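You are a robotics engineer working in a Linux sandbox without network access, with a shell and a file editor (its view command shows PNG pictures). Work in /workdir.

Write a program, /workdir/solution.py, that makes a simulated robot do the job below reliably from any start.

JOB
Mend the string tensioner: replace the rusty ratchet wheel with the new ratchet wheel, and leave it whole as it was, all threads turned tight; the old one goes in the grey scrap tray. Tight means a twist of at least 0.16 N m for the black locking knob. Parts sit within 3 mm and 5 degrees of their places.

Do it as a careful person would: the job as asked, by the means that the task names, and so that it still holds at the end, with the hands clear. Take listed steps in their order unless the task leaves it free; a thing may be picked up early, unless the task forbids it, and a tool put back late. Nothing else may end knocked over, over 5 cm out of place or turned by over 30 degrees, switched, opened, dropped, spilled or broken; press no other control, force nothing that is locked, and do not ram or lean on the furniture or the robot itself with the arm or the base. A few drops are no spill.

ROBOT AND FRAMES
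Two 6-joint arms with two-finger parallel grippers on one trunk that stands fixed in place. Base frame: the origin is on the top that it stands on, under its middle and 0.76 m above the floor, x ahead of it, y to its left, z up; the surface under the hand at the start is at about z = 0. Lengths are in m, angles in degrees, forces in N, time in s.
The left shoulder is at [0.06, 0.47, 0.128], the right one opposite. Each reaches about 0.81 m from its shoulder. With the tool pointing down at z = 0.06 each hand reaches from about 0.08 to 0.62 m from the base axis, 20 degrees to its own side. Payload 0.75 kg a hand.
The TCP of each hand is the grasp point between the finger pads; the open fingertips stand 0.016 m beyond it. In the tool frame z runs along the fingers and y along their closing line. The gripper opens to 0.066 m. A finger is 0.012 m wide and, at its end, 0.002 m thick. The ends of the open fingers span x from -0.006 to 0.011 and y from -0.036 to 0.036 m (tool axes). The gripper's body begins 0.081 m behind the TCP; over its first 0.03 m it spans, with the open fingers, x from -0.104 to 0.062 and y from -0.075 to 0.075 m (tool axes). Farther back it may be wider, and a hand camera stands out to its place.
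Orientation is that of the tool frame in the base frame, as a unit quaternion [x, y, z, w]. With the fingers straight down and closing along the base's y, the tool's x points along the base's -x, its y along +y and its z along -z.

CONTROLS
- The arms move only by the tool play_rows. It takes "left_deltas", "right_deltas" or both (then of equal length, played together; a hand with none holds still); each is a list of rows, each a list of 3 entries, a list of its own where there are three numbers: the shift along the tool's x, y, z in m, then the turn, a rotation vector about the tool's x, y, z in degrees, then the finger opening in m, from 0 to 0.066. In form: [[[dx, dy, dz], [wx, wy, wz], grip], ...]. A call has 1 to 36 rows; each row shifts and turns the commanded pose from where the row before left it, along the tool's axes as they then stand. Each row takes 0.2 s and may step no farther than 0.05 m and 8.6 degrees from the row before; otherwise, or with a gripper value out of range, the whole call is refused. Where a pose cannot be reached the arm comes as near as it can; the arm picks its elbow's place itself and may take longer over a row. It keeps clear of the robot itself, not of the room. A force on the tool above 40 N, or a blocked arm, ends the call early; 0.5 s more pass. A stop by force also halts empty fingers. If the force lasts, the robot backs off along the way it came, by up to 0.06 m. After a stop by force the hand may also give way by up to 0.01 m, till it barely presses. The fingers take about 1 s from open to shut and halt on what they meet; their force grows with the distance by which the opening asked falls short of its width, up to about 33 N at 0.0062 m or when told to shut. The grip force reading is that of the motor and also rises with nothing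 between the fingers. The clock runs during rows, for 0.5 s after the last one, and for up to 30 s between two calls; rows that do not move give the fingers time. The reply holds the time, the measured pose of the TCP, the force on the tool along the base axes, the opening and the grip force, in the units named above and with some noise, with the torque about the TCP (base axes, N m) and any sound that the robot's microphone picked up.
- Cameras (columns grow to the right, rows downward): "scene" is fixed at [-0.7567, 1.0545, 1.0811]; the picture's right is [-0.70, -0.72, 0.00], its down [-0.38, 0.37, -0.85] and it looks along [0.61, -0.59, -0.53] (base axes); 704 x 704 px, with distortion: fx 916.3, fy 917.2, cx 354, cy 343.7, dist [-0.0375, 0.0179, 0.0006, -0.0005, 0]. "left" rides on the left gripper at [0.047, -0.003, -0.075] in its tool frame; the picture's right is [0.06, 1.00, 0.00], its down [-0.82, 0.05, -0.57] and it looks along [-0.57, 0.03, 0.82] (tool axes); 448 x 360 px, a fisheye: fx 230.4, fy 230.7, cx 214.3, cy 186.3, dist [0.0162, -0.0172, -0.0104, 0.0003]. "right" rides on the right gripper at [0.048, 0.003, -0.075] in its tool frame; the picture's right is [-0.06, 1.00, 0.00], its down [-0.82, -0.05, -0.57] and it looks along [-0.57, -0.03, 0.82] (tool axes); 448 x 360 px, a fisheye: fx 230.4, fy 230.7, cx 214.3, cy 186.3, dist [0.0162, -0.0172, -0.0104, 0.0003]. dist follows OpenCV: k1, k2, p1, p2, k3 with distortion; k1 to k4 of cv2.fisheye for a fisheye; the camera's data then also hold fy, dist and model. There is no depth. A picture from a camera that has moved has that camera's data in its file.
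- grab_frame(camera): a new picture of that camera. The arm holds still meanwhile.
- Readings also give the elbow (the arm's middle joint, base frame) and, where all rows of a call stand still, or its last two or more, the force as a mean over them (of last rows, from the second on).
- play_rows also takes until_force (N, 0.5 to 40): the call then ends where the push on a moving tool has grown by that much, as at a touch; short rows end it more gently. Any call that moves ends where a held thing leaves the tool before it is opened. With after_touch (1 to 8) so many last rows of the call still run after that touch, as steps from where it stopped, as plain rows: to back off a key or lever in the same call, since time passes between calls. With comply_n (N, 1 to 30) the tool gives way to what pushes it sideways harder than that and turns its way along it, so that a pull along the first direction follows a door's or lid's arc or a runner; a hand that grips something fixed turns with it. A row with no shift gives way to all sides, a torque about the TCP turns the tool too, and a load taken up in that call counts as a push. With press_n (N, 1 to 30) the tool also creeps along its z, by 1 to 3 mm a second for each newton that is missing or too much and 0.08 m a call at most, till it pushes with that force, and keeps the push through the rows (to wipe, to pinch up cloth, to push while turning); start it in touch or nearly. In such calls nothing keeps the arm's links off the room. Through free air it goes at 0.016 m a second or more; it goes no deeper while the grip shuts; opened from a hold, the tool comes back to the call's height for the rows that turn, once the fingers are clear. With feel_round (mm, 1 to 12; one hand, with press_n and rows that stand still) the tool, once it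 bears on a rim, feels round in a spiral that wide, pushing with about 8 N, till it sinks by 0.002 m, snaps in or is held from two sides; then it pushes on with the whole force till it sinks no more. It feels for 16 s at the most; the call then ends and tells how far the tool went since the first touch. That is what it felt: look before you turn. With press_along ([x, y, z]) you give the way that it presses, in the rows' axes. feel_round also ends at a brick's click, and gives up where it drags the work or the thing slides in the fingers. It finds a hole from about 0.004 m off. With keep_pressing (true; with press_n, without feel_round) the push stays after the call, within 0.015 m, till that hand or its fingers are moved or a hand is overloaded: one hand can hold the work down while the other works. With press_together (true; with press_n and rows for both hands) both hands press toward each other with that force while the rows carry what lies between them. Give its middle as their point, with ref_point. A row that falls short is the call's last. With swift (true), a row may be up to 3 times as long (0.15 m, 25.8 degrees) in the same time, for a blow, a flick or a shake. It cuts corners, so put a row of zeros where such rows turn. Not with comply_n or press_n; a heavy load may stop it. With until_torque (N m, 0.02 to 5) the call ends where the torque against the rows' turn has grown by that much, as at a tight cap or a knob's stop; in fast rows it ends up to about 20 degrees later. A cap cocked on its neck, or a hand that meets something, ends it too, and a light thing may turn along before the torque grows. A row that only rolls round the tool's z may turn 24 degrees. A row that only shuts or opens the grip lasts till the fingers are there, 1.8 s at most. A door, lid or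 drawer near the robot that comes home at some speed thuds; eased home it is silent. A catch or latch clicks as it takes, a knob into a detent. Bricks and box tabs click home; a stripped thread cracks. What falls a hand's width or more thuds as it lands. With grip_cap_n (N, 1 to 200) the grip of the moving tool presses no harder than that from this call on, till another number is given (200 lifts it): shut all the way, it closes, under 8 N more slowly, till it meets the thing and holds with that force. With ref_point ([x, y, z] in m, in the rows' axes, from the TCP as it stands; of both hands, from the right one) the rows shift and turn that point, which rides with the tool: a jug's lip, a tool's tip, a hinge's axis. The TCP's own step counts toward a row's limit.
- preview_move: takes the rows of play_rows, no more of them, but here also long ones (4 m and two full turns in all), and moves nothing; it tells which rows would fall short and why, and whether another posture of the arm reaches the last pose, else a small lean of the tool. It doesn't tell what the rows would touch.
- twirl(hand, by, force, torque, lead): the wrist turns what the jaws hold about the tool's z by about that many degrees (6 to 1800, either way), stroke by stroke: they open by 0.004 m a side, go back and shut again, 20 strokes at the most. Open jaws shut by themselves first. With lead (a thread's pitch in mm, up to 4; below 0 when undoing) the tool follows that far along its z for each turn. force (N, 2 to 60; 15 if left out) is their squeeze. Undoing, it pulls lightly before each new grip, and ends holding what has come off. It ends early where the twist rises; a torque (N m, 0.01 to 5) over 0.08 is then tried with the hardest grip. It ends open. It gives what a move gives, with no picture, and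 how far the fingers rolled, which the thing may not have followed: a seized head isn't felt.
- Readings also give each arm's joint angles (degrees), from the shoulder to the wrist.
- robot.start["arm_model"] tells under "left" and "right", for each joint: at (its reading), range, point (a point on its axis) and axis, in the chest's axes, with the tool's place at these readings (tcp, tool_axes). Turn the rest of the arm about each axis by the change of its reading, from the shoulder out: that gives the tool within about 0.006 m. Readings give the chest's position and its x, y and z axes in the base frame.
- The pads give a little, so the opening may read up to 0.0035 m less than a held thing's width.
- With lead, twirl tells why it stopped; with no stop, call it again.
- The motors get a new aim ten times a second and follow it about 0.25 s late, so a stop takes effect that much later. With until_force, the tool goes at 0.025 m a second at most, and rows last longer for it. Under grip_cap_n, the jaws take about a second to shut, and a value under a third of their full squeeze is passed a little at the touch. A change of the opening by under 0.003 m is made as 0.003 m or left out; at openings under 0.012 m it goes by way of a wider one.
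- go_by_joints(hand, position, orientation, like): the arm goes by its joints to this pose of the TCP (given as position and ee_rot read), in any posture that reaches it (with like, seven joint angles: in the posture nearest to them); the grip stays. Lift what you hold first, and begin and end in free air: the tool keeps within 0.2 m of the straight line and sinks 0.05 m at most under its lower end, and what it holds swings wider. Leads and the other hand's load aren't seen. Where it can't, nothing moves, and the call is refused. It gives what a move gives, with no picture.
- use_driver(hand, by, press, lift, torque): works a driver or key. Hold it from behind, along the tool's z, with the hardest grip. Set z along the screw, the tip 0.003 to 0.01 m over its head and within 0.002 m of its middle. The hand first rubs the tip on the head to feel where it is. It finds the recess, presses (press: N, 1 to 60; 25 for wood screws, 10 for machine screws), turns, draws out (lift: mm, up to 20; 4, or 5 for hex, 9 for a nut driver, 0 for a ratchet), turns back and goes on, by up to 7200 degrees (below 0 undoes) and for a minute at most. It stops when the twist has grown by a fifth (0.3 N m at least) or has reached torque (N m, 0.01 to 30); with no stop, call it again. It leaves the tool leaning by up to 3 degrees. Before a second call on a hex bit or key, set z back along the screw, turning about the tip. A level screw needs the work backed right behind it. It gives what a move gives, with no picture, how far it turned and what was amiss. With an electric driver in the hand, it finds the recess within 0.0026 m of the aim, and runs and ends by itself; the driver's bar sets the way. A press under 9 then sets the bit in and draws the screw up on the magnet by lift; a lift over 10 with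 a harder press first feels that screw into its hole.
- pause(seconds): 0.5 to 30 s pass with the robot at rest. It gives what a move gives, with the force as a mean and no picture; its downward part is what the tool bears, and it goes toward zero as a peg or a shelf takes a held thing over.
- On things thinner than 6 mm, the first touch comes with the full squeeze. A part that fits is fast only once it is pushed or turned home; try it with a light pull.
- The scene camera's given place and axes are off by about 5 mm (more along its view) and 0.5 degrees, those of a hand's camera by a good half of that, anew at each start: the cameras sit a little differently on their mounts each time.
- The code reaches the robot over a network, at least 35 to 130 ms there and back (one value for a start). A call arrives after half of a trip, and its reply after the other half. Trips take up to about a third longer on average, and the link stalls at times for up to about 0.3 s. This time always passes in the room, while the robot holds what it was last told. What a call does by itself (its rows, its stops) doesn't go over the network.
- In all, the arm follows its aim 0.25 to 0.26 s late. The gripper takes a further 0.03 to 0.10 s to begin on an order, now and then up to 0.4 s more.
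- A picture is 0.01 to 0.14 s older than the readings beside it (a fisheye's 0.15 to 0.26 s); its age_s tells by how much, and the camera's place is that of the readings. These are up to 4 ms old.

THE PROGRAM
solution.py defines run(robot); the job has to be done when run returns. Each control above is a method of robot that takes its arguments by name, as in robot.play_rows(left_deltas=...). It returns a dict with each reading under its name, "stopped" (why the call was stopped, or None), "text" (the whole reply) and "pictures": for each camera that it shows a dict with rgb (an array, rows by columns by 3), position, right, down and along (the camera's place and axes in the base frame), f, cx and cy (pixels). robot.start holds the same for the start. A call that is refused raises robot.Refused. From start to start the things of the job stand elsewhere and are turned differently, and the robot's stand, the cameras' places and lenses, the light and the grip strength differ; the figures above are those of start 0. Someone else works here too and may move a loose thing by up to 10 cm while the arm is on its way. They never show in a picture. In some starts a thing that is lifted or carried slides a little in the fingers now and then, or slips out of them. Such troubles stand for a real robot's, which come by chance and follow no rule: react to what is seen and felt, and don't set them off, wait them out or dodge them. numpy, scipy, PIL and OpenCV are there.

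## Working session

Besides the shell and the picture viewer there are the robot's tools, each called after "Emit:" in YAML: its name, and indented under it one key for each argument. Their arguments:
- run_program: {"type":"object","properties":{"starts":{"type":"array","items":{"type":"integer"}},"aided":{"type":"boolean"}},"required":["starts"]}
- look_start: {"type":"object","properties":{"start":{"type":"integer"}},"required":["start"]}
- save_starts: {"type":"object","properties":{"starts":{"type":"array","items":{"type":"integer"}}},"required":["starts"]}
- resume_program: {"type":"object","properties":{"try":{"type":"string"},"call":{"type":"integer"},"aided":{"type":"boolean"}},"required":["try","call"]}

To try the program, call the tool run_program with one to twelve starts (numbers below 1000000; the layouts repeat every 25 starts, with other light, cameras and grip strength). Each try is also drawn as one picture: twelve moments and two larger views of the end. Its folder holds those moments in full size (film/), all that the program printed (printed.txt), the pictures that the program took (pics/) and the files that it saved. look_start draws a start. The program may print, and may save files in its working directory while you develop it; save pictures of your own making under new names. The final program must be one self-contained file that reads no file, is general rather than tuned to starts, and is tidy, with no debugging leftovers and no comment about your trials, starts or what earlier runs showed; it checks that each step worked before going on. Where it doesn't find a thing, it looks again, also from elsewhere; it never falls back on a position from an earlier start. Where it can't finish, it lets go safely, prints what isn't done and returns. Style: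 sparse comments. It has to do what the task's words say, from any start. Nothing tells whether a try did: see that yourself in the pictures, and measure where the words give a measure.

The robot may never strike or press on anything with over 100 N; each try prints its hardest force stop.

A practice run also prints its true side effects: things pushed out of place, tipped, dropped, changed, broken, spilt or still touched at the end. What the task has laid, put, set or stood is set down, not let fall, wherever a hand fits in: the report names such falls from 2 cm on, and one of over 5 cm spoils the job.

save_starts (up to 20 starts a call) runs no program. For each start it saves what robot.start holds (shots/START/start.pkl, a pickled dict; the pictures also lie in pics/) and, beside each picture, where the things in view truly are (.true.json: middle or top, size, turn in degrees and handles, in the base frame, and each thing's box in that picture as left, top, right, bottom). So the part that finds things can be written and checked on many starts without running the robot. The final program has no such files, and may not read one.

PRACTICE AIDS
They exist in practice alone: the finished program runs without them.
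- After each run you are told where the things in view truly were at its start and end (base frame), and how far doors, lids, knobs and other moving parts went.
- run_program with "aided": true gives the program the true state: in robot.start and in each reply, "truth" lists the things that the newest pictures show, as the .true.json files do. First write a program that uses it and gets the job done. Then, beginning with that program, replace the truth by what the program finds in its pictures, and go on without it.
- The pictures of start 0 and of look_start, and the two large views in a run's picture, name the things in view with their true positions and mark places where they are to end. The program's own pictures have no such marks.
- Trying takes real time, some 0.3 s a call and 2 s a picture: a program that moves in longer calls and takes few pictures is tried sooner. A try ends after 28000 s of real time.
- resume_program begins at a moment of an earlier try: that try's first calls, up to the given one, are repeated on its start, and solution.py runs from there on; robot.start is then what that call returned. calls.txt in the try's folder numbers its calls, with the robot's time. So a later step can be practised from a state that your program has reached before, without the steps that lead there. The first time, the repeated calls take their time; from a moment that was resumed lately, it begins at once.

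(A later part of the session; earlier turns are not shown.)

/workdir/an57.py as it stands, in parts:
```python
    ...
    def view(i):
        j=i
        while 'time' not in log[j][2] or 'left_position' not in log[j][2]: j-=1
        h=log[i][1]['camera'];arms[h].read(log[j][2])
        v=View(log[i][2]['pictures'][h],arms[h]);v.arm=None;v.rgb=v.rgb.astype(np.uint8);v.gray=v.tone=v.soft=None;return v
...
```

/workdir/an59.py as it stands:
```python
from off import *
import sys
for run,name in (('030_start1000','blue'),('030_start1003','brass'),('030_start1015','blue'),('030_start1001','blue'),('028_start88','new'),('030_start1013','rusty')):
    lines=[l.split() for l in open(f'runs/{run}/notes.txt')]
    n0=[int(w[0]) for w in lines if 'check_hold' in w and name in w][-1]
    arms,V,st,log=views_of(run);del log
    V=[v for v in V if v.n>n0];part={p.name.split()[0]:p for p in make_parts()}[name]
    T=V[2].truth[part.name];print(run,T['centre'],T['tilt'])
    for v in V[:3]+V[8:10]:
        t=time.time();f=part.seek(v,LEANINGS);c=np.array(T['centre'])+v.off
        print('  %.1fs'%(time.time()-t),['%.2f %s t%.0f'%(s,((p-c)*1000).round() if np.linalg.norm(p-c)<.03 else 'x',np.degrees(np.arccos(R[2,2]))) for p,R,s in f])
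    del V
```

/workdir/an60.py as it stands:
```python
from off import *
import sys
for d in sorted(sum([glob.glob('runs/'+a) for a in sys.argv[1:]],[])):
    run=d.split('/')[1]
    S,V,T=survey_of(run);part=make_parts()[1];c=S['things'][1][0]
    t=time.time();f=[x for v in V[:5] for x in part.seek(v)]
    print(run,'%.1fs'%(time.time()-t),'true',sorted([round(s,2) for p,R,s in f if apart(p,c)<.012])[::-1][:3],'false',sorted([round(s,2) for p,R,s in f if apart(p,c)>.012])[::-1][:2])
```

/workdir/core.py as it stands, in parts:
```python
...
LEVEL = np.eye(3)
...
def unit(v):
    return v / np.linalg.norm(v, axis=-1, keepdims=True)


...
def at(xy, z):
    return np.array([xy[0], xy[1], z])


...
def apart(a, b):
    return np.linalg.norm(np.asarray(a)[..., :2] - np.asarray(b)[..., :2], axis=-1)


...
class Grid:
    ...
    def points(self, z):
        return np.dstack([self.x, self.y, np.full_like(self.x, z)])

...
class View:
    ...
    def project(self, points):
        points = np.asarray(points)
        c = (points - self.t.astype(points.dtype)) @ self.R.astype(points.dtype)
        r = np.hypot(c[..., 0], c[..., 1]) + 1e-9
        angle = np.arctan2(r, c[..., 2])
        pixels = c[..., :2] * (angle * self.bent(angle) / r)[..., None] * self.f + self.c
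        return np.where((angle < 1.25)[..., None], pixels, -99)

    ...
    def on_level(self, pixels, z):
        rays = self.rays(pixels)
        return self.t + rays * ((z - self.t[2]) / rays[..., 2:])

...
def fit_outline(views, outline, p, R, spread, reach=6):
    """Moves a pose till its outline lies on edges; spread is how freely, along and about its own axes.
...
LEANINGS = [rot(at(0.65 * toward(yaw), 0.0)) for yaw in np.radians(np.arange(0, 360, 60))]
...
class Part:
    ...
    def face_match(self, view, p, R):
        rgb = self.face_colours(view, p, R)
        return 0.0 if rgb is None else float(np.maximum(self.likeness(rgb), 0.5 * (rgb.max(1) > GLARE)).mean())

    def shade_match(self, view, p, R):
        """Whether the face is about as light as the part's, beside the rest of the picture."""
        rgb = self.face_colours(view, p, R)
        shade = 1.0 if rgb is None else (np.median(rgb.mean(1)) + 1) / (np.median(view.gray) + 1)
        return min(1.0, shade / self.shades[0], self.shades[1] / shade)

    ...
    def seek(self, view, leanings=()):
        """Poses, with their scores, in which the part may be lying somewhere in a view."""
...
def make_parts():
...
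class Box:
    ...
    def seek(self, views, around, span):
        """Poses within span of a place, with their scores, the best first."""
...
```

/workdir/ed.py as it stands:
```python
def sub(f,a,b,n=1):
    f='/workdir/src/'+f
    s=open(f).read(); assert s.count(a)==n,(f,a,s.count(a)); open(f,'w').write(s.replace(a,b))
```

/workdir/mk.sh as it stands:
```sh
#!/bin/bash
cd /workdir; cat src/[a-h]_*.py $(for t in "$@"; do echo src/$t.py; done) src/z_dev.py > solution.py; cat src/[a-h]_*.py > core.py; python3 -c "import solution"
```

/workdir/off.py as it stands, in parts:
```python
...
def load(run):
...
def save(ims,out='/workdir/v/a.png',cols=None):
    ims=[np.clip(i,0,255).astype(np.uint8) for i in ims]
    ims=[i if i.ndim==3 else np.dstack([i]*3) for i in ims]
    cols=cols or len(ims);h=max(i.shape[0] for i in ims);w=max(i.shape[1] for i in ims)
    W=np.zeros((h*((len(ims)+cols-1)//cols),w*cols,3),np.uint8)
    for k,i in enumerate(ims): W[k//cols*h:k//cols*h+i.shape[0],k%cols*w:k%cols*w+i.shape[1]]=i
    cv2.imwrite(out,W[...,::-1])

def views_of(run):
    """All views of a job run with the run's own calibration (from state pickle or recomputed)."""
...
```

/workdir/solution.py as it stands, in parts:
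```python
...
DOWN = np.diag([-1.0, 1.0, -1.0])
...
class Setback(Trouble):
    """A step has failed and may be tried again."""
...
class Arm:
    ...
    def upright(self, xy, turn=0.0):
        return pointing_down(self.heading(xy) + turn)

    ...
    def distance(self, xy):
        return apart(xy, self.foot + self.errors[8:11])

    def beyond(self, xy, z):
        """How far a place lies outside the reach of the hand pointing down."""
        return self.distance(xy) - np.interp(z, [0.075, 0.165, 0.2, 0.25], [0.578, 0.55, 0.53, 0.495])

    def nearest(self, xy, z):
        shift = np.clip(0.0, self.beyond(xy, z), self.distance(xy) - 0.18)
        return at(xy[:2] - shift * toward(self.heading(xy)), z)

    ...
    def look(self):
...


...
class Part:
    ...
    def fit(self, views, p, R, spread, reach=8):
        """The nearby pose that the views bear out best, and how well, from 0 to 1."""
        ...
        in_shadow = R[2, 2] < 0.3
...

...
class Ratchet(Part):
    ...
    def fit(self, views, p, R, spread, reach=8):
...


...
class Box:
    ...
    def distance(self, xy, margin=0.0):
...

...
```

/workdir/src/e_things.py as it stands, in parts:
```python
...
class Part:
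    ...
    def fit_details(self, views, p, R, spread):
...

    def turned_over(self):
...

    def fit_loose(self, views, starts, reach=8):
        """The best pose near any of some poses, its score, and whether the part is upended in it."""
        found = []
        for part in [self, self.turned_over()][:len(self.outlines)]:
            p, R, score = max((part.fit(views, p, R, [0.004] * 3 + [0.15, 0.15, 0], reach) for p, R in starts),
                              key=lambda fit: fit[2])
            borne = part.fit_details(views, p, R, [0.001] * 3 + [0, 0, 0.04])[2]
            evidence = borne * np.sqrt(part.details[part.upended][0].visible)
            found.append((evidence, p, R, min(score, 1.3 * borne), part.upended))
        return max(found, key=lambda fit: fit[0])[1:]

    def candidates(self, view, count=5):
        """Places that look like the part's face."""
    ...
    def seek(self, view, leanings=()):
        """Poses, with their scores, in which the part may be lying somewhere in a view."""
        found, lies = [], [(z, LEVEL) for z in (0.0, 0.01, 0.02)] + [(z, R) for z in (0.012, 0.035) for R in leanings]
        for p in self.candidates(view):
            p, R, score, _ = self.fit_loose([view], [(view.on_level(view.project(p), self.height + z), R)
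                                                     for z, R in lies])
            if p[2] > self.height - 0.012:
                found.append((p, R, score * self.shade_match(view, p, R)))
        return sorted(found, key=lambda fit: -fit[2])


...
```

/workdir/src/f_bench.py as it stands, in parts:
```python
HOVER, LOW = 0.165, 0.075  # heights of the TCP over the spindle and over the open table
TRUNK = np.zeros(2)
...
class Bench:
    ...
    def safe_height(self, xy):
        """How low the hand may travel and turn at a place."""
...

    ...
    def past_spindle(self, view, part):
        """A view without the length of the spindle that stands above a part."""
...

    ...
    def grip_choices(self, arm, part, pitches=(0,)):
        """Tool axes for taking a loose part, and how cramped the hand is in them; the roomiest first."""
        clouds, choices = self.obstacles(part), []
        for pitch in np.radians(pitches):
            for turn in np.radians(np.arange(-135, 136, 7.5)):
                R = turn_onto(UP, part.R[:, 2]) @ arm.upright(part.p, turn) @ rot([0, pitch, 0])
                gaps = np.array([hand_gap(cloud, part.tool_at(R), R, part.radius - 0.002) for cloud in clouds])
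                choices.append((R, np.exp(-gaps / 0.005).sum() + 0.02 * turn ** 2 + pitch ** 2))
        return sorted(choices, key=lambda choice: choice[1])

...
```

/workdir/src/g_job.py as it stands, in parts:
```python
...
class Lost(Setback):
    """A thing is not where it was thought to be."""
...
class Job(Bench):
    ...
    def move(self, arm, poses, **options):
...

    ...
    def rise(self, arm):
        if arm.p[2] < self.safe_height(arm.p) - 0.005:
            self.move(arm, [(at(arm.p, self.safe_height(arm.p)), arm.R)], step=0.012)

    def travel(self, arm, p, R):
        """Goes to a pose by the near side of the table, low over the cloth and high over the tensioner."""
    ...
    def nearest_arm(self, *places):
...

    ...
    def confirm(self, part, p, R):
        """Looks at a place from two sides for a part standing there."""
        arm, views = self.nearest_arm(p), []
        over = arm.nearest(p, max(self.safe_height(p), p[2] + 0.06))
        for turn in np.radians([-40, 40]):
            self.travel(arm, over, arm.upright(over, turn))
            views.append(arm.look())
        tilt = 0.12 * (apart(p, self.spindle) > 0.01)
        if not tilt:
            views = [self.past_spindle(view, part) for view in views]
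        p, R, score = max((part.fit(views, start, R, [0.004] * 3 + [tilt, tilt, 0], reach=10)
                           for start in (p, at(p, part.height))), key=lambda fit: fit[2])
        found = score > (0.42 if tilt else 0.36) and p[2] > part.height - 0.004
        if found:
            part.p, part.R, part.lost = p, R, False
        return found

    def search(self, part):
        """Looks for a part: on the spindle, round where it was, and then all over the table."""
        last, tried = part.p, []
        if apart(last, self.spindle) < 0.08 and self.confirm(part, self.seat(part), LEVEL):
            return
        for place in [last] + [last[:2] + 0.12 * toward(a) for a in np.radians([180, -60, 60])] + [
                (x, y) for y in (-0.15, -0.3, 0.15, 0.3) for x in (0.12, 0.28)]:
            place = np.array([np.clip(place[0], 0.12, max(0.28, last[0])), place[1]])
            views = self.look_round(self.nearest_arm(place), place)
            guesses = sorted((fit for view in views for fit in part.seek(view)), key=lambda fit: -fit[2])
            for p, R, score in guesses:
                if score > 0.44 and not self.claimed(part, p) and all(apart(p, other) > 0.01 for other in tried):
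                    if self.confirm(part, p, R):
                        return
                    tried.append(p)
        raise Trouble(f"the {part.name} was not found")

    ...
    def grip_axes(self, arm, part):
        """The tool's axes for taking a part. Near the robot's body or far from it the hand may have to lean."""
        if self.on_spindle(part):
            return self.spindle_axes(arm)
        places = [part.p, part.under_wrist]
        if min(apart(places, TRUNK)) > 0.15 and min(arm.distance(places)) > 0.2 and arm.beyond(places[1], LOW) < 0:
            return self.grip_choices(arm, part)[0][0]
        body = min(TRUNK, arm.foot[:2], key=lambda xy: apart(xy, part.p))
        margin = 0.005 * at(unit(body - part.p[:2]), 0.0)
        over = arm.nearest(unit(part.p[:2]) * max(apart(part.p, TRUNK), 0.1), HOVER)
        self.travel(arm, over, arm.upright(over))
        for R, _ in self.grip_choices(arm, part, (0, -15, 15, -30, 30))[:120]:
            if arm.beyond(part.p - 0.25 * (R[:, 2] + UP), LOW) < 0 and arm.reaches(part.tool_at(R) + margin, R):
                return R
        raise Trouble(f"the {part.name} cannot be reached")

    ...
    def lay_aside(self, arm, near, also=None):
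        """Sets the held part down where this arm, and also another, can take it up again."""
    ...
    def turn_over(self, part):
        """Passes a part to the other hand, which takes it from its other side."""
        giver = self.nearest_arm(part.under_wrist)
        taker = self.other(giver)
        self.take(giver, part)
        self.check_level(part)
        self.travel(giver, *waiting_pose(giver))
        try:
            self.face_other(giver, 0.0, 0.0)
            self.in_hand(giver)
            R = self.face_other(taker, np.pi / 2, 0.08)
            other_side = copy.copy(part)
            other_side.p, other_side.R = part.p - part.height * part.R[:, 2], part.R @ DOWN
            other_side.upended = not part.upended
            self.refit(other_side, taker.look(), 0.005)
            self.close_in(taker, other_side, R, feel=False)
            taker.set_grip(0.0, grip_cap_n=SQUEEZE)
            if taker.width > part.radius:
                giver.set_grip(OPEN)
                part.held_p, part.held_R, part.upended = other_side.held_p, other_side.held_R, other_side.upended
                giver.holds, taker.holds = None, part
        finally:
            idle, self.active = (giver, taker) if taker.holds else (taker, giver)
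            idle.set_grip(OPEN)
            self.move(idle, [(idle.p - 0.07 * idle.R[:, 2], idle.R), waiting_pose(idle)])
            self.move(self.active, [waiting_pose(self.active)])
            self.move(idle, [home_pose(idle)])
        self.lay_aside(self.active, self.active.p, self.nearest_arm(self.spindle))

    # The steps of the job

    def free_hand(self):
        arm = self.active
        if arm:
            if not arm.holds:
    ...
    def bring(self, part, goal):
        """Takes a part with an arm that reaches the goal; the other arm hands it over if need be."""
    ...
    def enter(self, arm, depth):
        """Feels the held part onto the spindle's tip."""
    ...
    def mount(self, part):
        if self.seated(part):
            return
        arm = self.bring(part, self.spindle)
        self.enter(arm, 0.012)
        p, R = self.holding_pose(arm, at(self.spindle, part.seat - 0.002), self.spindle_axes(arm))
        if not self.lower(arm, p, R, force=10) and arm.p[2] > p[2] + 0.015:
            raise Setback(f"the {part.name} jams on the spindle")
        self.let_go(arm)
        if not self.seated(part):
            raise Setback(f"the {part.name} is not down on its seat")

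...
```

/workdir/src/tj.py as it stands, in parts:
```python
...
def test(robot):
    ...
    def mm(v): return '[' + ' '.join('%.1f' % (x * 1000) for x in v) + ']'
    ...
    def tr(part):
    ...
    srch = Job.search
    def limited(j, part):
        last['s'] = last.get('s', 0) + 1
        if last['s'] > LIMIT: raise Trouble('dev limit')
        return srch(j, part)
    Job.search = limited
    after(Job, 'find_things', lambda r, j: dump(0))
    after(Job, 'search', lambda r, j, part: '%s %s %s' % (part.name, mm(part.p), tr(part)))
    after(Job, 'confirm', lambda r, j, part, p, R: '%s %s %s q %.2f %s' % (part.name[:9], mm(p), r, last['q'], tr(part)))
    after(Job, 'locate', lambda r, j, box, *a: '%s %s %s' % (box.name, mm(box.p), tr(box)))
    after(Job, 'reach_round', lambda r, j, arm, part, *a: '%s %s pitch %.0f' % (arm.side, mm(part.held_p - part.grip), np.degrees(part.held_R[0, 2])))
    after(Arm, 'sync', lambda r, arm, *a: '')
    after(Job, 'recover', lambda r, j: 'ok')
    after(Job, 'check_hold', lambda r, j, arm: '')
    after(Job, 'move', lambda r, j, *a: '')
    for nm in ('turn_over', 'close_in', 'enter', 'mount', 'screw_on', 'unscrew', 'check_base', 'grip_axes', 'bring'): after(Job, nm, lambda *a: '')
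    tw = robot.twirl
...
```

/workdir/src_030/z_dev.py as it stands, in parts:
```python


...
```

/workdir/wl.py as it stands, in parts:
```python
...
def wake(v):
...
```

```bash
cd /workdir && ./mk.sh tj && time python3 an59.py
```

```text
030_start1000 [0.218, -0.082, 0.02] 143
  0.7s ['0.58 [-4. -1.  5.] t41', '0.40 [5. 1. 9.] t8', '0.31 [-0.  7. 11.] t38', '0.22 [ 13. -17.   2.] t33', '0.21 [11. 17.  5.] t22']
  0.7s ['0.67 [-3. -0.  4.] t42', '0.43 [ 6.  0. -8.] t11', '0.33 [  5. -10.   7.] t48', '0.27 [12.  8.  1.] t38', '0.18 [ 5. 22.  6.] t47']
  0.7s ['0.66 [-4. -1.  5.] t40', '0.40 [9. 1. 8.] t45', '0.27 [  4. -10.   9.] t43', '0.16 [-6. 18.  4.] t21', '0.15 x t41']
  0.7s ['0.63 [-2. -0.  2.] t42', '0.41 [ 6. -1. -4.] t6', '0.29 x t32', '0.19 [16. 12.  7.] t35', '0.14 x t50']
  0.7s ['0.68 [-3. -1.  6.] t40', '0.37 [10. -0.  8.] t42', '0.21 x t37', '0.19 [-9. 12.  6.] t30', '0.16 x t39']
030_start1003 [0.26, 0.113, 0.02] 36
  0.7s ['0.64 [-0.  5.  6.] t39', '0.31 x t41', '0.29 x t35', '0.27 x t30', '0.27 x t52']
  0.7s ['0.61 [0. 4. 6.] t34', '0.35 [-9.  0. 26.] t46', '0.30 x t26', '0.30 x t45', '0.26 x t38']
  0.7s ['0.64 [0. 5. 5.] t38', '0.37 x t36', '0.35 x t53', '0.30 [-11.  -3.  19.] t22', '0.25 x t28']
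  0.7s ['0.48 x t48', '0.36 x t56', '0.34 x t38', '0.28 x t42', '0.23 x t37']
  0.7s ['0.37 x t46', '0.27 x t47', '0.23 x t44', '0.21 x t46', '0.19 x t40']
030_start1015 [0.185, 0.082, 0.045] 127
  0.3s ['0.41 [ 5. -9.  7.] t34', '0.38 [1. 5. 5.] t56']
  0.2s ['0.43 [ 1. -8.  5.] t28']
  0.2s ['0.61 [ 1. -8.  0.] t47']
  0.2s ['0.32 [ 5. -1.  4.] t44']
  0.1s []
030_start1001 [0.154, -0.243, 0.007] 180
  0.3s ['0.32 x t47', '0.23 x t53']
  0.1s []
  0.7s ['0.62 [ 4. -1.  8.] t3', '0.24 x t50', '0.23 x t54', '0.21 [23. -1. 16.] t51', '0.13 [ 12. -17.  17.] t35']
  0.4s ['0.22 x t43', '0.22 [ 5. 20. 19.] t35', '0.17 x t38']
  0.7s ['0.63 [ 4. -1.  9.] t2', '0.35 x t50', '0.20 x t14', '0.20 x t16', '0.11 [  8. -23.   6.] t6']
028_start88 [0.155, 0.067, 0.018] 27
  1.4s ['0.46 x t40', '0.39 x t47', '0.37 x t44', '0.28 x t30', '0.18 x t30']
  3.0s ['0.76 x t53', '0.57 [ 0.  2. 16.] t25', '0.52 x t43', '0.47 x t46', '0.24 x t45']
  1.5s ['0.40 x t3', '0.20 x t32', '0.19 x t38', '0.19 x t33', '0.18 x t44']
030_start1013 [0.264, -0.154, 0.013] 12
  2.8s ['0.66 x t35', '0.50 [1. 1. 4.] t11', '0.42 x t31', '0.36 x t5', '0.35 x t36']
  2.8s ['0.85 x t41', '0.73 x t40', '0.49 x t38', '0.48 [-1.  0. 11.] t10', '0.34 x t40']
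  3.9s ['0.53 [-0.  1.  8.] t10', '0.38 x t53', '0.37 x t50', '0.35 x t38', '0.34 x t33']
  2.1s ['0.64 x t1', '0.35 x t33', '0.33 x t6', '0.32 x t8', '0.30 x t37']
  0.8s ['0.19 x t34', '0.19 x t29', '0.18 x t51', '0.17 x t42', '0.15 x t37']
real	0m33.199s
user	0m32.636s
sys	0m0.827s
```

```bash
cd /workdir && time python3 an60.py '027*' '028*'
```

```text
027_start52 4.1s true [0.53, 0.52, 0.51] false [0.42, 0.41]
027_start58 3.0s true [0.61, 0.57, 0.52] false [0.33, 0.31]
027_start61 3.5s true [0.61, 0.6, 0.57] false [0.44, 0.42]
027_start76 3.8s true [0.58, 0.58, 0.57] false [0.38, 0.37]
027_start87 3.3s true [0.56, 0.56, 0.55] false [0.46, 0.41]
027_start90 3.0s true [0.59, 0.58, 0.56] false [0.3, 0.27]
027_start91 3.9s true [0.52, 0.52, 0.52] false [0.5, 0.46]
027_start92 3.2s true [0.53, 0.52] false [0.44, 0.43]
027_start93 3.1s true [0.54, 0.53] false [0.36, 0.33]
027_start94 4.0s true [0.57, 0.54, 0.53] false [0.38, 0.37]
027_start97 3.2s true [0.59, 0.53, 0.51] false [0.42, 0.36]
027_start99 4.1s true [0.65, 0.64, 0.64] false [0.45, 0.42]
028_start26 3.8s true [0.51, 0.5, 0.49] false [0.46, 0.35]
028_start37 3.4s true [0.5, 0.48, 0.42] false [0.41, 0.32]
028_start41 3.3s true [0.55, 0.52, 0.52] false [0.3, 0.23]
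028_start44 3.7s true [0.65, 0.63, 0.62] false [0.36, 0.36]
028_start53 3.4s true [0.54, 0.5, 0.49] false [0.36, np.float32(0.27)]
028_start54 3.7s true [0.54, 0.53, 0.51] false [0.37, 0.34]
028_start65 2.9s true [0.6, 0.59, 0.59] false [0.35, 0.27]
028_start72 3.1s true [0.63, 0.62, 0.58] false [0.29, 0.28]
028_start88 3.0s true [0.6, 0.51] false [0.42, 0.34]
028_start89 3.6s true [0.6, 0.57, 0.55] false [0.38, 0.32]
028_start90 3.0s true [0.58, 0.57, 0.57] false [0.27, 0.26]
028_start95 3.6s true [0.6, 0.6, 0.58] false [0.39, 0.3]
real	1m27.246s
user	1m25.494s
sys	0m0.721s
```

```bash
cd /workdir && cat > an61.py <<'E'
from wl import *
import sys
ims=[]
for run,name in (('028_start88','new'),('030_start1013','rusty')):
    lines=[l.split() for l in open(f'runs/{run}/notes.txt')]
    n0=[int(w[0]) for w in lines if 'check_hold' in w and name in w][-1]
    arms,V,st,log=views_of(run);del log
    V=[v for v in V if v.n>n0];part={p.name.split()[0]:p for p in make_parts()}[name]
    T=V[2].truth[part.name];print(run,T['centre'],T['tilt'])
    for v in V[:3]+V[8:9]:
        c=np.array(T['centre'])+v.off
        im=v.rgb.copy()
        for p,R,s in part.seek(v,LEANINGS)[:3]:
            if s<.44: continue
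            o=part.outlines[0]
            print('%.2f'%s,p,np.degrees(np.arccos(R[2,2])),part.face_match(v,p,R),part.shade_match(v,p,R),[fit_outline([v],o,p,R,[1e-5]*6,3)[2:] for o in part.outlines],np.linalg.norm(p-v.t))
            for q in v.project(p+o.points@R.T): cv2.circle(im,(int(q[0]),int(q[1])),0,(0,255,0),-1)
        ims.append(im)
    del V
save(ims,cols=4)
E
python3 an61.py
```

```text
028_start88 [0.155, 0.067, 0.018] 27
0.46 [-0.07  0.01  0.03] 39.56016937838566 0.8752933231492838 1.0 [(0.2700513832792115, np.float64(1.0)), (0.47803621615704234, np.float64(1.0))] 0.36023800288772134
0.76 [-0.03 -0.03  0.02] 53.41065910281467 0.8793844397490224 1.0 [(0.5293188373724854, np.float64(1.0)), (0.7672710508694615, np.float64(1.0))] 0.31211469713986006
0.57 [0.15 0.07 0.03] 25.471812855782886 0.4954829439908887 1.0 [(0.5950090665981511, np.float64(1.0)), (0.4455967247340553, np.float64(1.0))] 0.2248108850826812
0.52 [ 0.27 -0.19  0.02] 42.638421842920955 0.4276265278213855 1.0 [(0.3965936763957678, np.float64(1.0)), (0.26256178989588463, np.float64(1.0))] 0.3865445828629549
030_start1013 [0.264, -0.154, 0.013] 12
0.66 [ 0.46 -0.39  0.04] 34.72258461944276 0.9441047251845399 1.0 [(0.5029421745254437, np.float64(1.0)), (0.7772160051347853, np.float64(1.0))] 0.454227859864757
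0.50 [ 0.26 -0.15  0.02] 10.902216181877268 0.9159713716556629 1.0 [(0.5414824617717193, np.float64(1.0)), (0.5070817696878898, np.float64(1.0))] 0.2570813488717155
0.85 [-0.08 -0.03  0.02] 41.298932890580915 0.8909372839455804 1.0 [(0.49294202048765556, np.float64(1.0)), (0.8495816289715087, np.float64(1.0))] 0.3857595324616429
0.73 [-0.09 -0.    0.02] 39.61722868900769 0.8761798745642105 1.0 [(0.4002256073199033, np.float64(1.0)), (0.7291255238374539, np.float64(1.0))] 0.4048099492001096
0.49 [-0.06 -0.    0.04] 38.44524824451631 0.6338382012327202 1.0 [(0.2742586990932661, np.float64(1.0)), (0.5047035197764903, np.float64(1.0))] 0.3743283470505291
0.53 [ 0.26 -0.15  0.02] 10.353239038549875 0.9362342118596038 1.0 [(0.5246327932978939, np.float64(1.0)), (0.4646693185940575, np.float64(1.0))] 0.23449904219010492
0.64 [ 0.36 -0.31  0.02] 1.2986463395908283 0.9380294410511851 1.0 [(0.6344053950407229, np.float64(1.0)), (0.49046089477174554, np.float64(1.0))] 0.11916787102647913
```

View /workdir/v/a.png

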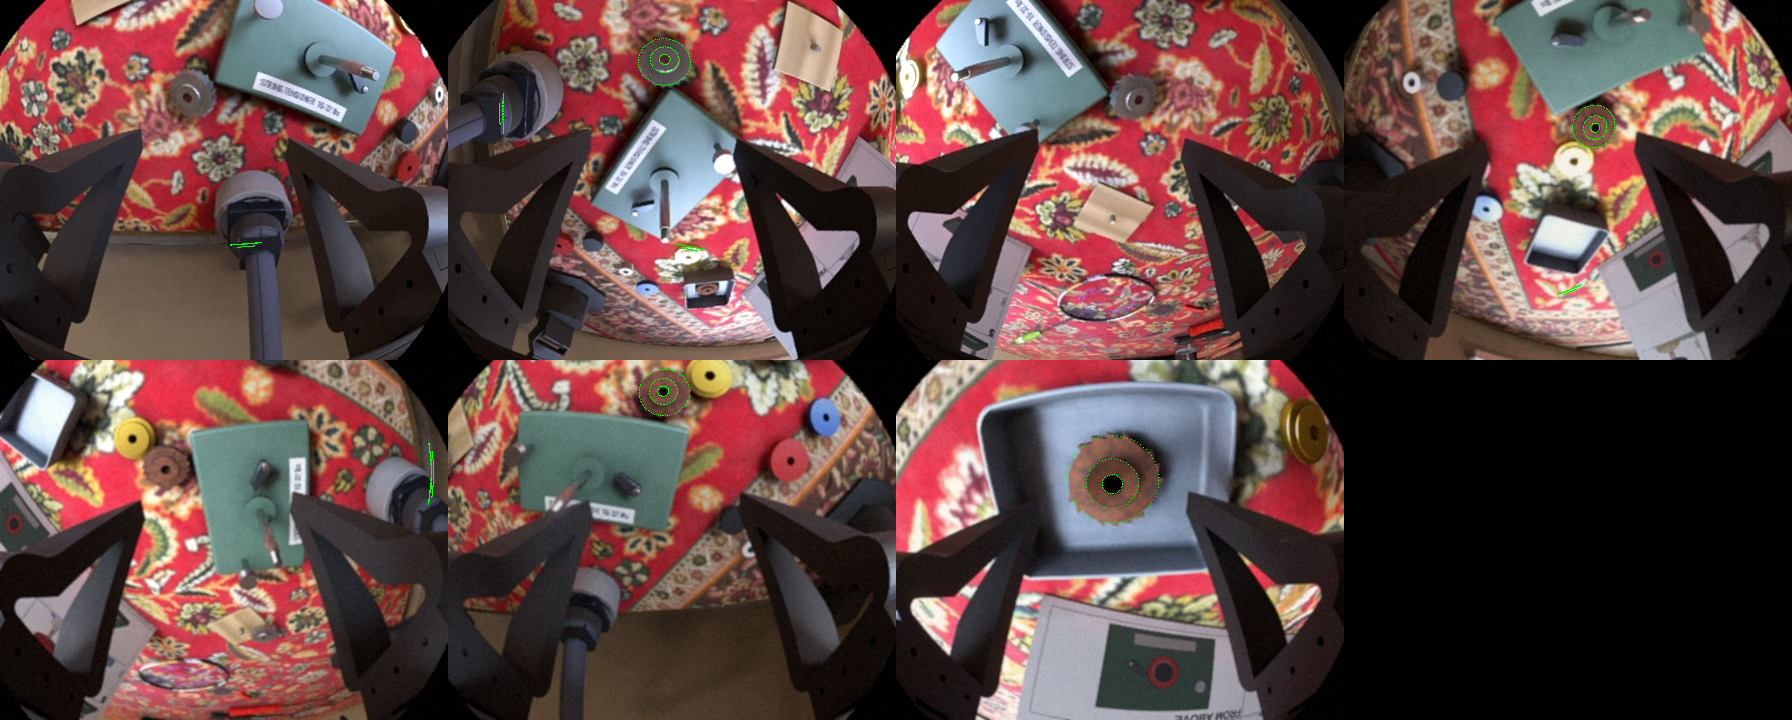

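```bash
cd /workdir && cat > e1.py <<'E'
from ed import sub
sub('e_things.py','''        found, lies = [], [(z, LEVEL) for z in (0.0, 0.01, 0.02)] + [(z, R) for z in (0.012, 0.035) for R in leanings]
        for p in self.candidates(view):
            p, R, score, _ = self.fit_loose([view], [(view.on_level(view.project(p), self.height + z), R)
                                                     for z, R in lies])
            if p[2] > self.height - 0.012:
''','''        found, lies = [], [(z, LEVEL) for z in (0.0, 0.01, 0.02)] + [(z, R) for z in (0.012, 0.035) for R in leanings]
        for place in self.candidates(view):
            starts = [(view.on_level(view.project(place), self.height + z), R) for z, R in lies
                      if unit(view.t - place) @ R[:, 2] > 0.5]
            p, R, score, _ = self.fit_loose([view], starts, either_way=len(leanings) > 0)
            if p[2] > self.height - 0.012:
''')
sub('e_things.py','''    def fit_loose(self, views, starts, reach=8):
        """The best pose near any of some poses, its score, and whether the part is upended in it."""
        found = []
        for part in [self, self.turned_over()][:len(self.outlines)]:
''','''    def fit_loose(self, views, starts, reach=8, either_way=True):
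        """The best pose near any of some poses, its score, and whether the part is upended in it."""
        found = []
        for part in [self, self.turned_over()][:len(self.outlines) if either_way else 1]:
''')
E
python3 e1.py; python3 - <<'E'
import numpy as np
# the slant of the ray to the farthest candidate
print(np.cos(np.arctan(1.3*np.sqrt(2))), np.cos(np.arctan(1.3)))
E
```

```text
0.4778184825674965 0.6097107608496923
```

```bash
cd /workdir && cat > e1.py <<'E'
from ed import sub
sub('e_things.py','''            starts = [(view.on_level(view.project(place), self.height + z), R) for z, R in lies
                      if unit(view.t - place) @ R[:, 2] > 0.5]
            p, R, score, _ = self.fit_loose([view], starts, either_way=len(leanings) > 0)
            if p[2] > self.height - 0.012:
''','''            facing = unit(view.t - place)
            starts = [(view.on_level(view.project(place), self.height + z), R) for z, R in lies if facing @ R[:, 2] > 0.45]
            p, R, score, _ = self.fit_loose([view], starts, either_way=len(leanings) > 0)
            if p[2] > self.height - 0.012 and facing @ R[:, 2] > 0.45:
''')
E
python3 e1.py; ./mk.sh tj; cat > an58.py <<'E'
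from wl import *
import sys
D=sum([pickle.load(open('v/%s.pkl'%a,'rb')) for a in sys.argv[1:]],[]);P={p.name.split()[0]:p for p in make_parts()}
import collections
out=collections.defaultdict(list)
for run,n,vs,name,p,ok,T,t in D:
    part=P[name]
    if len(part.outlines)<2 or apart(p,T)>0.022: continue
    if run.startswith('033') and name=='brass': t=180
    vs=[wake(v) for v in vs];s=[];b=[]
    for up in (False,True):
        part.upended=up
        starts=[(p,LEVEL),(at(p,part.height),LEVEL)]+[(p,R) for R in LEANINGS]
        q,R,score,_=part.fit_loose(vs,starts,10,False)
        borne = part.fit_details(vs, q, R, [0.001] * 3 + [0, 0, 0.04])[2]
        s.append(score);b.append(borne*np.sqrt(part.details[up][0].visible))
    out[name,t>90].append('%.2f:%.2f'%(s[int(t>90)],b[1]/b[0])+('t%d'%t if 8<t<170 else ''))
for k in sorted(out): print(k,' '.join(out[k]),'\n')
E
python3 an58.py conf & python3 an59.py > /tmp/o59; wait; cat /tmp/o59 | cut -c1-120
```

```text
('blue', False) 0.76:0.83 0.79:0.82 0.78:0.83 0.68:0.85 0.65:0.90 0.70:0.82 0.75:0.84 0.78:0.84 0.71:0.84 0.81:0.87 0.76:0.91 0.72:0.91 

('blue', True) 0.63:1.52t143 0.43:1.11t143 0.35:1.81t143 0.41:1.29t143 0.59:1.30 0.24:0.88t127 0.56:1.16 

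('brass', False) 0.52:0.83 0.59:0.71 0.63:0.73 0.61:0.72 0.63:0.71 0.62:0.69 0.64:0.71 0.61:0.85t22 0.61:0.84 0.68:0.72t19 0.65:0.64t36 0.54:0.76 

('new', False) 0.56:0.34t17 0.55:0.40 0.60:0.33 0.58:0.36 0.55:0.61 0.57:0.37 0.55:0.35 0.58:0.33 0.60:0.42t14 0.59:0.39t14 0.48:0.44 0.52:0.39 0.59:0.34 0.55:0.43t27 0.52:0.39t15 0.55:0.38t27 0.50:0.42 0.61:0.32 0.56:0.35 0.53:0.39 

('new', True) 0.58:2.60 

('rusty', False) 0.64:0.44 0.64:0.46 0.62:0.47 0.63:0.47 0.61:0.48 0.56:0.52 0.59:0.49 0.63:0.46 0.59:0.49 0.59:0.47 0.63:0.44 0.55:0.48 0.62:0.45 0.64:0.44 0.61:0.46 0.63:0.44 0.63:0.47 0.63:0.40 0.53:0.49 0.61:0.45 0.53:0.48 0.63:0.42 0.64:0.44 0.59:0.49 0.63:0.46 0.64:0.43 0.57:0.48 0.55:0.48 0.56:0.50 0.56:0.50 0.58:0.47 0.62:0.49 0.59:0.45 0.62:0.48 0.62:0.46 0.61:0.47 0.62:0.50 0.56:0.51 0.64:0.51 0.57:0.54 0.52:0.53 0.62:0.47 0.63:0.43 0.60:0.46 0.63:0.46 0.60:0.48 0.62:0.45 0.59:0.51 0.65:0.43 0.60:0.48 0.58:0.48 0.64:0.46 0.60:0.46 0.64:0.46 0.60:0.46 0.56:0.51 0.62:0.50 0.56:0.49 0.59:0.49 0.61:0.47 0.60:0.46 0.62:0.46 0.63:0.45 0.58:0.49 0.62:0.46 0.57:0.58 0.58:0.60 0.61:0.49 0.66:0.44 0.50:0.57t12 0.57:0.48 

030_start1000 [0.218, -0.082, 0.02] 143
  0.7s ['0.58 [-4. -1.  5.] t41', '0.40 [5. 1. 9.] t8', '0.31 [-0.  7. 11.] t38', '0.22 [ 13. -17.   2.] t33', '0.21 [11
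  0.7s ['0.67 [-3. -0.  4.] t42', '0.43 [ 6.  0. -8.] t11', '0.33 [  5. -10.   7.] t48', '0.27 [12.  8.  1.] t38', '0.18
  0.7s ['0.66 [-4. -1.  5.] t40', '0.40 [9. 1. 8.] t45', '0.27 [  4. -10.   9.] t43', '0.16 [-6. 18.  4.] t21', '0.15 x 
  0.7s ['0.63 [-2. -0.  2.] t42', '0.41 [ 6. -1. -4.] t6', '0.29 x t32', '0.19 [16. 12.  7.] t35', '0.14 x t50']
  0.7s ['0.68 [-3. -1.  6.] t40', '0.37 [10. -0.  8.] t42', '0.21 x t37', '0.19 [-9. 12.  6.] t30', '0.16 x t39']
030_start1003 [0.26, 0.113, 0.02] 36
  0.6s ['0.64 [-0.  5.  6.] t39', '0.35 x t27', '0.29 x t4', '0.27 x t52', '0.23 x t8']
  0.6s ['0.61 [0. 4. 6.] t34', '0.35 [-9.  0. 26.] t46', '0.30 x t45', '0.26 x t33', '0.26 x t38']
  0.6s ['0.64 [0. 5. 5.] t38', '0.37 x t36', '0.35 x t53', '0.30 [-11.  -3.  19.] t22', '0.24 x t33']
  0.6s ['0.36 x t56', '0.29 x t17', '0.28 x t42', '0.23 x t37', '0.23 x t8']
  0.7s ['0.27 x t47', '0.23 x t8', '0.23 x t44', '0.21 x t46', '0.19 x t40']
030_start1015 [0.185, 0.082, 0.045] 127
  0.3s ['0.41 [ 5. -9.  7.] t34', '0.38 [1. 5. 5.] t56']
  0.2s ['0.43 [ 1. -8.  5.] t28']
  0.2s ['0.61 [ 1. -8.  0.] t47']
  0.2s []
  0.1s []
030_start1001 [0.154, -0.243, 0.007] 180
  0.3s ['0.21 x t41', '0.20 x t12']
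  0.1s []
  0.6s ['0.62 [ 4. -1.  8.] t3', '0.21 [23. -1. 16.] t51', '0.13 [ 12. -17.  17.] t35']
  0.4s ['0.22 x t43', '0.22 [ 5. 20. 19.] t35', '0.17 x t38']
  0.7s ['0.63 [ 4. -1.  9.] t2', '0.20 x t14', '0.20 x t16', '0.11 [  8. -23.   6.] t6']
028_start88 [0.155, 0.067, 0.018] 27
  1.0s ['0.33 x t26', '0.25 x t4', '0.23 x t27', '0.22 x t37', '0.18 x t30']
  2.2s ['0.57 [ 0.  2. 16.] t25', '0.43 x t3', '0.27 x t40', '0.24 x t45', '0.23 x t17']
  1.1s ['0.40 x t3', '0.20 x t32', '0.19 x t38', '0.19 x t33', '0.18 x t44']
030_start1013 [0.264, -0.154, 0.013] 12
  2.3s ['0.50 [1. 1. 4.] t11', '0.36 x t5', '0.35 x t36', '0.32 x t48']
  2.0s ['0.48 [-1.  0. 11.] t10', '0.34 x t40', '0.22 x t9']
  3.0s ['0.53 [-0.  1.  8.] t10', '0.34 x t46', '0.34 x t33', '0.32 x t51']
  1.5s ['0.64 x t1', '0.33 x t6', '0.32 x t8', '0.31 x t5']
  0.7s ['0.19 x t34', '0.19 x t29', '0.18 x t51', '0.17 x t42', '0.15 x t37']
```

```bash
cd /workdir && grep -n -B22 -A12 'cannot reach' runs/030_start1001/notes.txt | cut -c1-190 | head -70
```

```text
109-348   657 refit new ratch [110.3 216.7 24.6] tilt [0.0 0.0] moved 2.6 q 0.50 T[123.0 212.0 15.0] t0
110-350   662 lower True off [0.2 -1.4 1.7] F [ 1. -1.  4.]
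111-351   662 refit new ratch [110.8 216.3 23.9] tilt [0.0 0.0] moved 0.9 q 0.52 T[123.0 212.0 15.0] t0
112-351   662 reach_round left [-0.0 0.4 2.5] pitch -0
113-357   671 send INJECTED   [130.5 142.3 76.3] F [0. 0. 3.]
114-357   671 !! check_hold the new ratchet wheel is not where it should be q 0.52
115-373   704 confirm new ratch [109.5 209.7 33.7] True q 0.49 T[122.0 211.0 15.0] t0
116-373   704 search new ratchet wheel [109.8 215.2 23.2] T[122.0 211.0 15.0] t0
117-373   704 recover ok
118-376   707 refit new ratch [109.8 216.1 21.9] tilt [0.0 0.0] moved 1.5 q 0.52 T[122.0 211.0 15.0] t0
119-378   711 lower True off [0.7 -1.2 0.4] F [ 1. -1.  5.]
120-379   711 refit new ratch [109.2 216.0 23.6] tilt [0.0 0.0] moved 1.8 q 0.52 T[122.0 211.0 15.0] t0
121-379   711 reach_round left [1.1 1.3 -0.8] pitch 1
122-385   722 in_hand new ratch [181.1 -42.7 166.0] held [0.5 0.0 -0.7] tilt [5.9 -0.1] w 51.4 F [-3. 14. -8.] q 0.59 T[188.0 -47.0 159.0] t2
123-387   727 aim off [0.6 0.1 -1.8]
124-389   730 send in row 5 (e force on the tool changed  [183.5 -46.4 128.8] F [ 0. -3.  2.]
125-391   731 in_hand new ratch [184.0 -43.5 125.8] held [0.2 0.1 -0.3] tilt [6.8 -0.1] w 51.4 F [ 0. -5.  2.] q 0.57 T[191.0 -47.0 119.0] t6
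126-393   733 send in row 1 (e force on the tool changed  [183.1 -46.2 124.3] F [-0.  6.  3.]
127-396   736 send in row 1 (e force on the tool changed  [183.1 -46.3 124.2] F [-0.  3.  7.]
128-399   740 send in row 1 (e force on the tool changed  [183.1 -46.3 124.1] F [-0. -0.  9.]
129-400   741 lower False off [0.2 -0.0 78.3] F [ 0. -2.  9.]
130-400   741 !! mount the new ratchet wheel jams on the spindle q 0.57
131:400   741 !! move the left arm cannot reach [ 0.18 -0.06  0.15] q 0.57
132:400   741 !! move the left arm cannot reach [ 0.18 -0.06  0.15] q 0.57
133:400   741 !! move the left arm cannot reach [ 0.18 -0.06  0.15] q 0.57
134:400   741 !! move the left arm cannot reach [ 0.18 -0.06  0.15] q 0.57
135:400   741 !! move the left arm cannot reach [ 0.18 -0.06  0.15] q 0.57
136:400   741 !! move the left arm cannot reach [ 0.18 -0.06  0.15] q 0.57
137:400   741 !! persist the left arm cannot reach [ 0.18 -0.06  0.15] q 0.57
```

```bash
cd /workdir && cat > e1.py <<'E'
from ed import sub
sub('g_job.py','''        if arm.p[2] < self.safe_height(arm.p) - 0.005:
            self.move(arm, [(at(arm.p, self.safe_height(arm.p)), arm.R)], step=0.012)
''','''        p = arm.nearest(arm.p, self.safe_height(arm.p))
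        if arm.p[2] < p[2] - 0.005:
            stretched = arm.beyond(p, p[2]) > -0.04
            self.move(arm, [(p, arm.upright(p, arm.turn) if stretched else arm.R)], step=0.012)
''')
sub('g_job.py','''        over = arm.nearest(p, max(self.safe_height(p), p[2] + 0.06))
        for turn in np.radians([-40, 40]):
            self.travel(arm, over, arm.upright(over, turn))
            views.append(arm.look())
        tilt = 0.12 * (apart(p, self.spindle) > 0.01)
        if not tilt:
            views = [self.past_spindle(view, part) for view in views]
        p, R, score = max((part.fit(views, start, R, [0.004] * 3 + [tilt, tilt, 0], reach=10)
                           for start in (p, at(p, part.height))), key=lambda fit: fit[2])
        found = score > (0.42 if tilt else 0.36) and p[2] > part.height - 0.004
        if found:
            part.p, part.R, part.lost = p, R, False
        return found
''','''        over = p + 0.06 * R[:, 2]
        over = arm.nearest(over, max(self.safe_height(over), p[2] + 0.06))
        for turn in np.radians([-40, 40]):
            self.travel(arm, over, arm.upright(over, turn))
            views.append(arm.look())
        if apart(p, self.spindle) < 0.01:
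            p, R, score = part.fit([self.past_spindle(view, part) for view in views], p, R, [0.004] * 3 + [0] * 3, 10)
            found, upended = score > 0.36, part.upended
        else:
            p, R, score, upended = part.fit_loose(views, [(p, R), (at(p, part.height), R)], reach=10)
            found = score > 0.42 and p[2] > part.height - 0.004
        if found:
            part.p, part.R, part.upended, part.lost = p, R, upended, False
        return found
''')
sub('g_job.py','''part.seek(view)), key=lambda fit: -fit[2])''','''part.seek(view, LEANINGS)), key=lambda fit: -fit[2])''')
sub('g_job.py','''        if min(apart(places, TRUNK)) > 0.15 and min(arm.distance(places)) > 0.2 and arm.beyond(places[1], LOW) < 0:
''','''        if (min(apart(places, TRUNK)) > 0.15 and min(arm.distance(places)) > 0.2 and arm.beyond(places[1], LOW) < 0
                and part.R[2, 2] > np.cos(np.radians(20))):
''')
sub('g_job.py','''            other_side = copy.copy(part)
            other_side.p, other_side.R = part.p - part.height * part.R[:, 2], part.R @ DOWN
            other_side.upended = not part.upended
''','''            other_side = part.turned_over()
            other_side.p, other_side.R = part.p - part.height * part.R[:, 2], part.R @ DOWN
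''')
sub('g_job.py','''        self.lay_aside(self.active, self.active.p, self.nearest_arm(self.spindle))

''','''        self.lay_aside(self.active, self.active.p, self.nearest_arm(self.spindle))
        if not self.confirm(part, part.p, part.R):
            raise Lost(part)
        if part.upended:
            raise Setback(f"the {part.name} still lies upside down")

''')
sub('g_job.py','''            return
        arm = self.bring(part, self.spindle)
        self.enter(arm, 0.012)
''','''            return
        if part.upended:
            self.turn_over(part)
        arm = self.bring(part, self.spindle)
        self.enter(arm, 0.012)
''')
sub('f_bench.py','''                choices.append((R, np.exp(-gaps / 0.005).sum() + 0.02 * turn ** 2 + pitch ** 2))
''','''                choices.append((R, np.exp(-gaps / 0.005).sum() + 0.02 * turn ** 2 + pitch ** 2 + 2 * (1 + R[2, 2])))
''')
sub('tj.py',"""'%s %s %s q %.2f %s' % (part.name[:9], mm(p), r, last['q'], tr(part)))""","""'%s %s %s q %.2f %s%s' % (part.name[:9], mm(p), r, last['q'], tr(part), ' UPENDED' * part.upended))""")
E
python3 e1.py; ./mk.sh tj tf; grep -n "RESUME" solution.py | head -3; python3 an60.py '027*' '028*' | cut -c1-100
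```

```text
1615:RESUME = None
1620:    if RESUME: S = pickle.load(open(RESUME, 'rb')); robot.start = S['start']
1684:        if RESUME:
027_start52 2.2s true [0.53, 0.52, 0.51] false [0.35, 0.34]
027_start58 1.7s true [0.61, 0.57, 0.52] false [0.25, 0.24]
027_start61 1.7s true [0.61, 0.6, 0.57] false [0.31, 0.29]
027_start76 1.9s true [0.58, 0.58, 0.57] false [0.37, 0.35]
027_start87 1.8s true [0.56, 0.56, 0.55] false [0.22, 0.22]
027_start90 1.8s true [0.59, 0.58, 0.56] false [0.3, 0.27]
027_start91 2.2s true [0.52, 0.52, 0.52] false [0.43, 0.23]
027_start92 1.7s true [0.53, 0.52] false [0.33, 0.3]
027_start93 1.6s true [0.54, 0.53] false [0.27, 0.24]
027_start94 2.0s true [0.57, 0.54, 0.53] false [0.29, 0.25]
027_start97 1.8s true [0.59, 0.53, 0.51] false [0.36, 0.36]
027_start99 1.8s true [0.65, 0.64, 0.64] false [0.33, 0.32]
028_start26 1.8s true [0.51, 0.5, 0.49] false [0.37, 0.35]
028_start37 1.8s true [0.5, 0.48, 0.42] false [0.31, 0.22]
028_start41 1.7s true [0.55, 0.52, 0.52] false [0.23, 0.23]
028_start44 2.1s true [0.65, 0.63, 0.62] false [0.3, 0.26]
028_start53 1.8s true [0.54, 0.5, 0.49] false [0.31, 0.24]
028_start54 1.9s true [0.54, 0.53, 0.51] false [0.31, 0.27]
028_start65 1.7s true [0.6, 0.59, 0.59] false [0.27, 0.24]
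028_start72 1.7s true [0.63, 0.62, 0.58] false [0.28, 0.24]
028_start88 1.8s true [0.6, 0.51] false [0.33, 0.29]
028_start89 2.0s true [0.6, 0.57, 0.55] false [0.3, 0.22]
028_start90 1.7s true [0.58, 0.57, 0.57] false [0.27, 0.26]
028_start95 1.8s true [0.6, 0.6, 0.58] false [0.3, 0.29]
```

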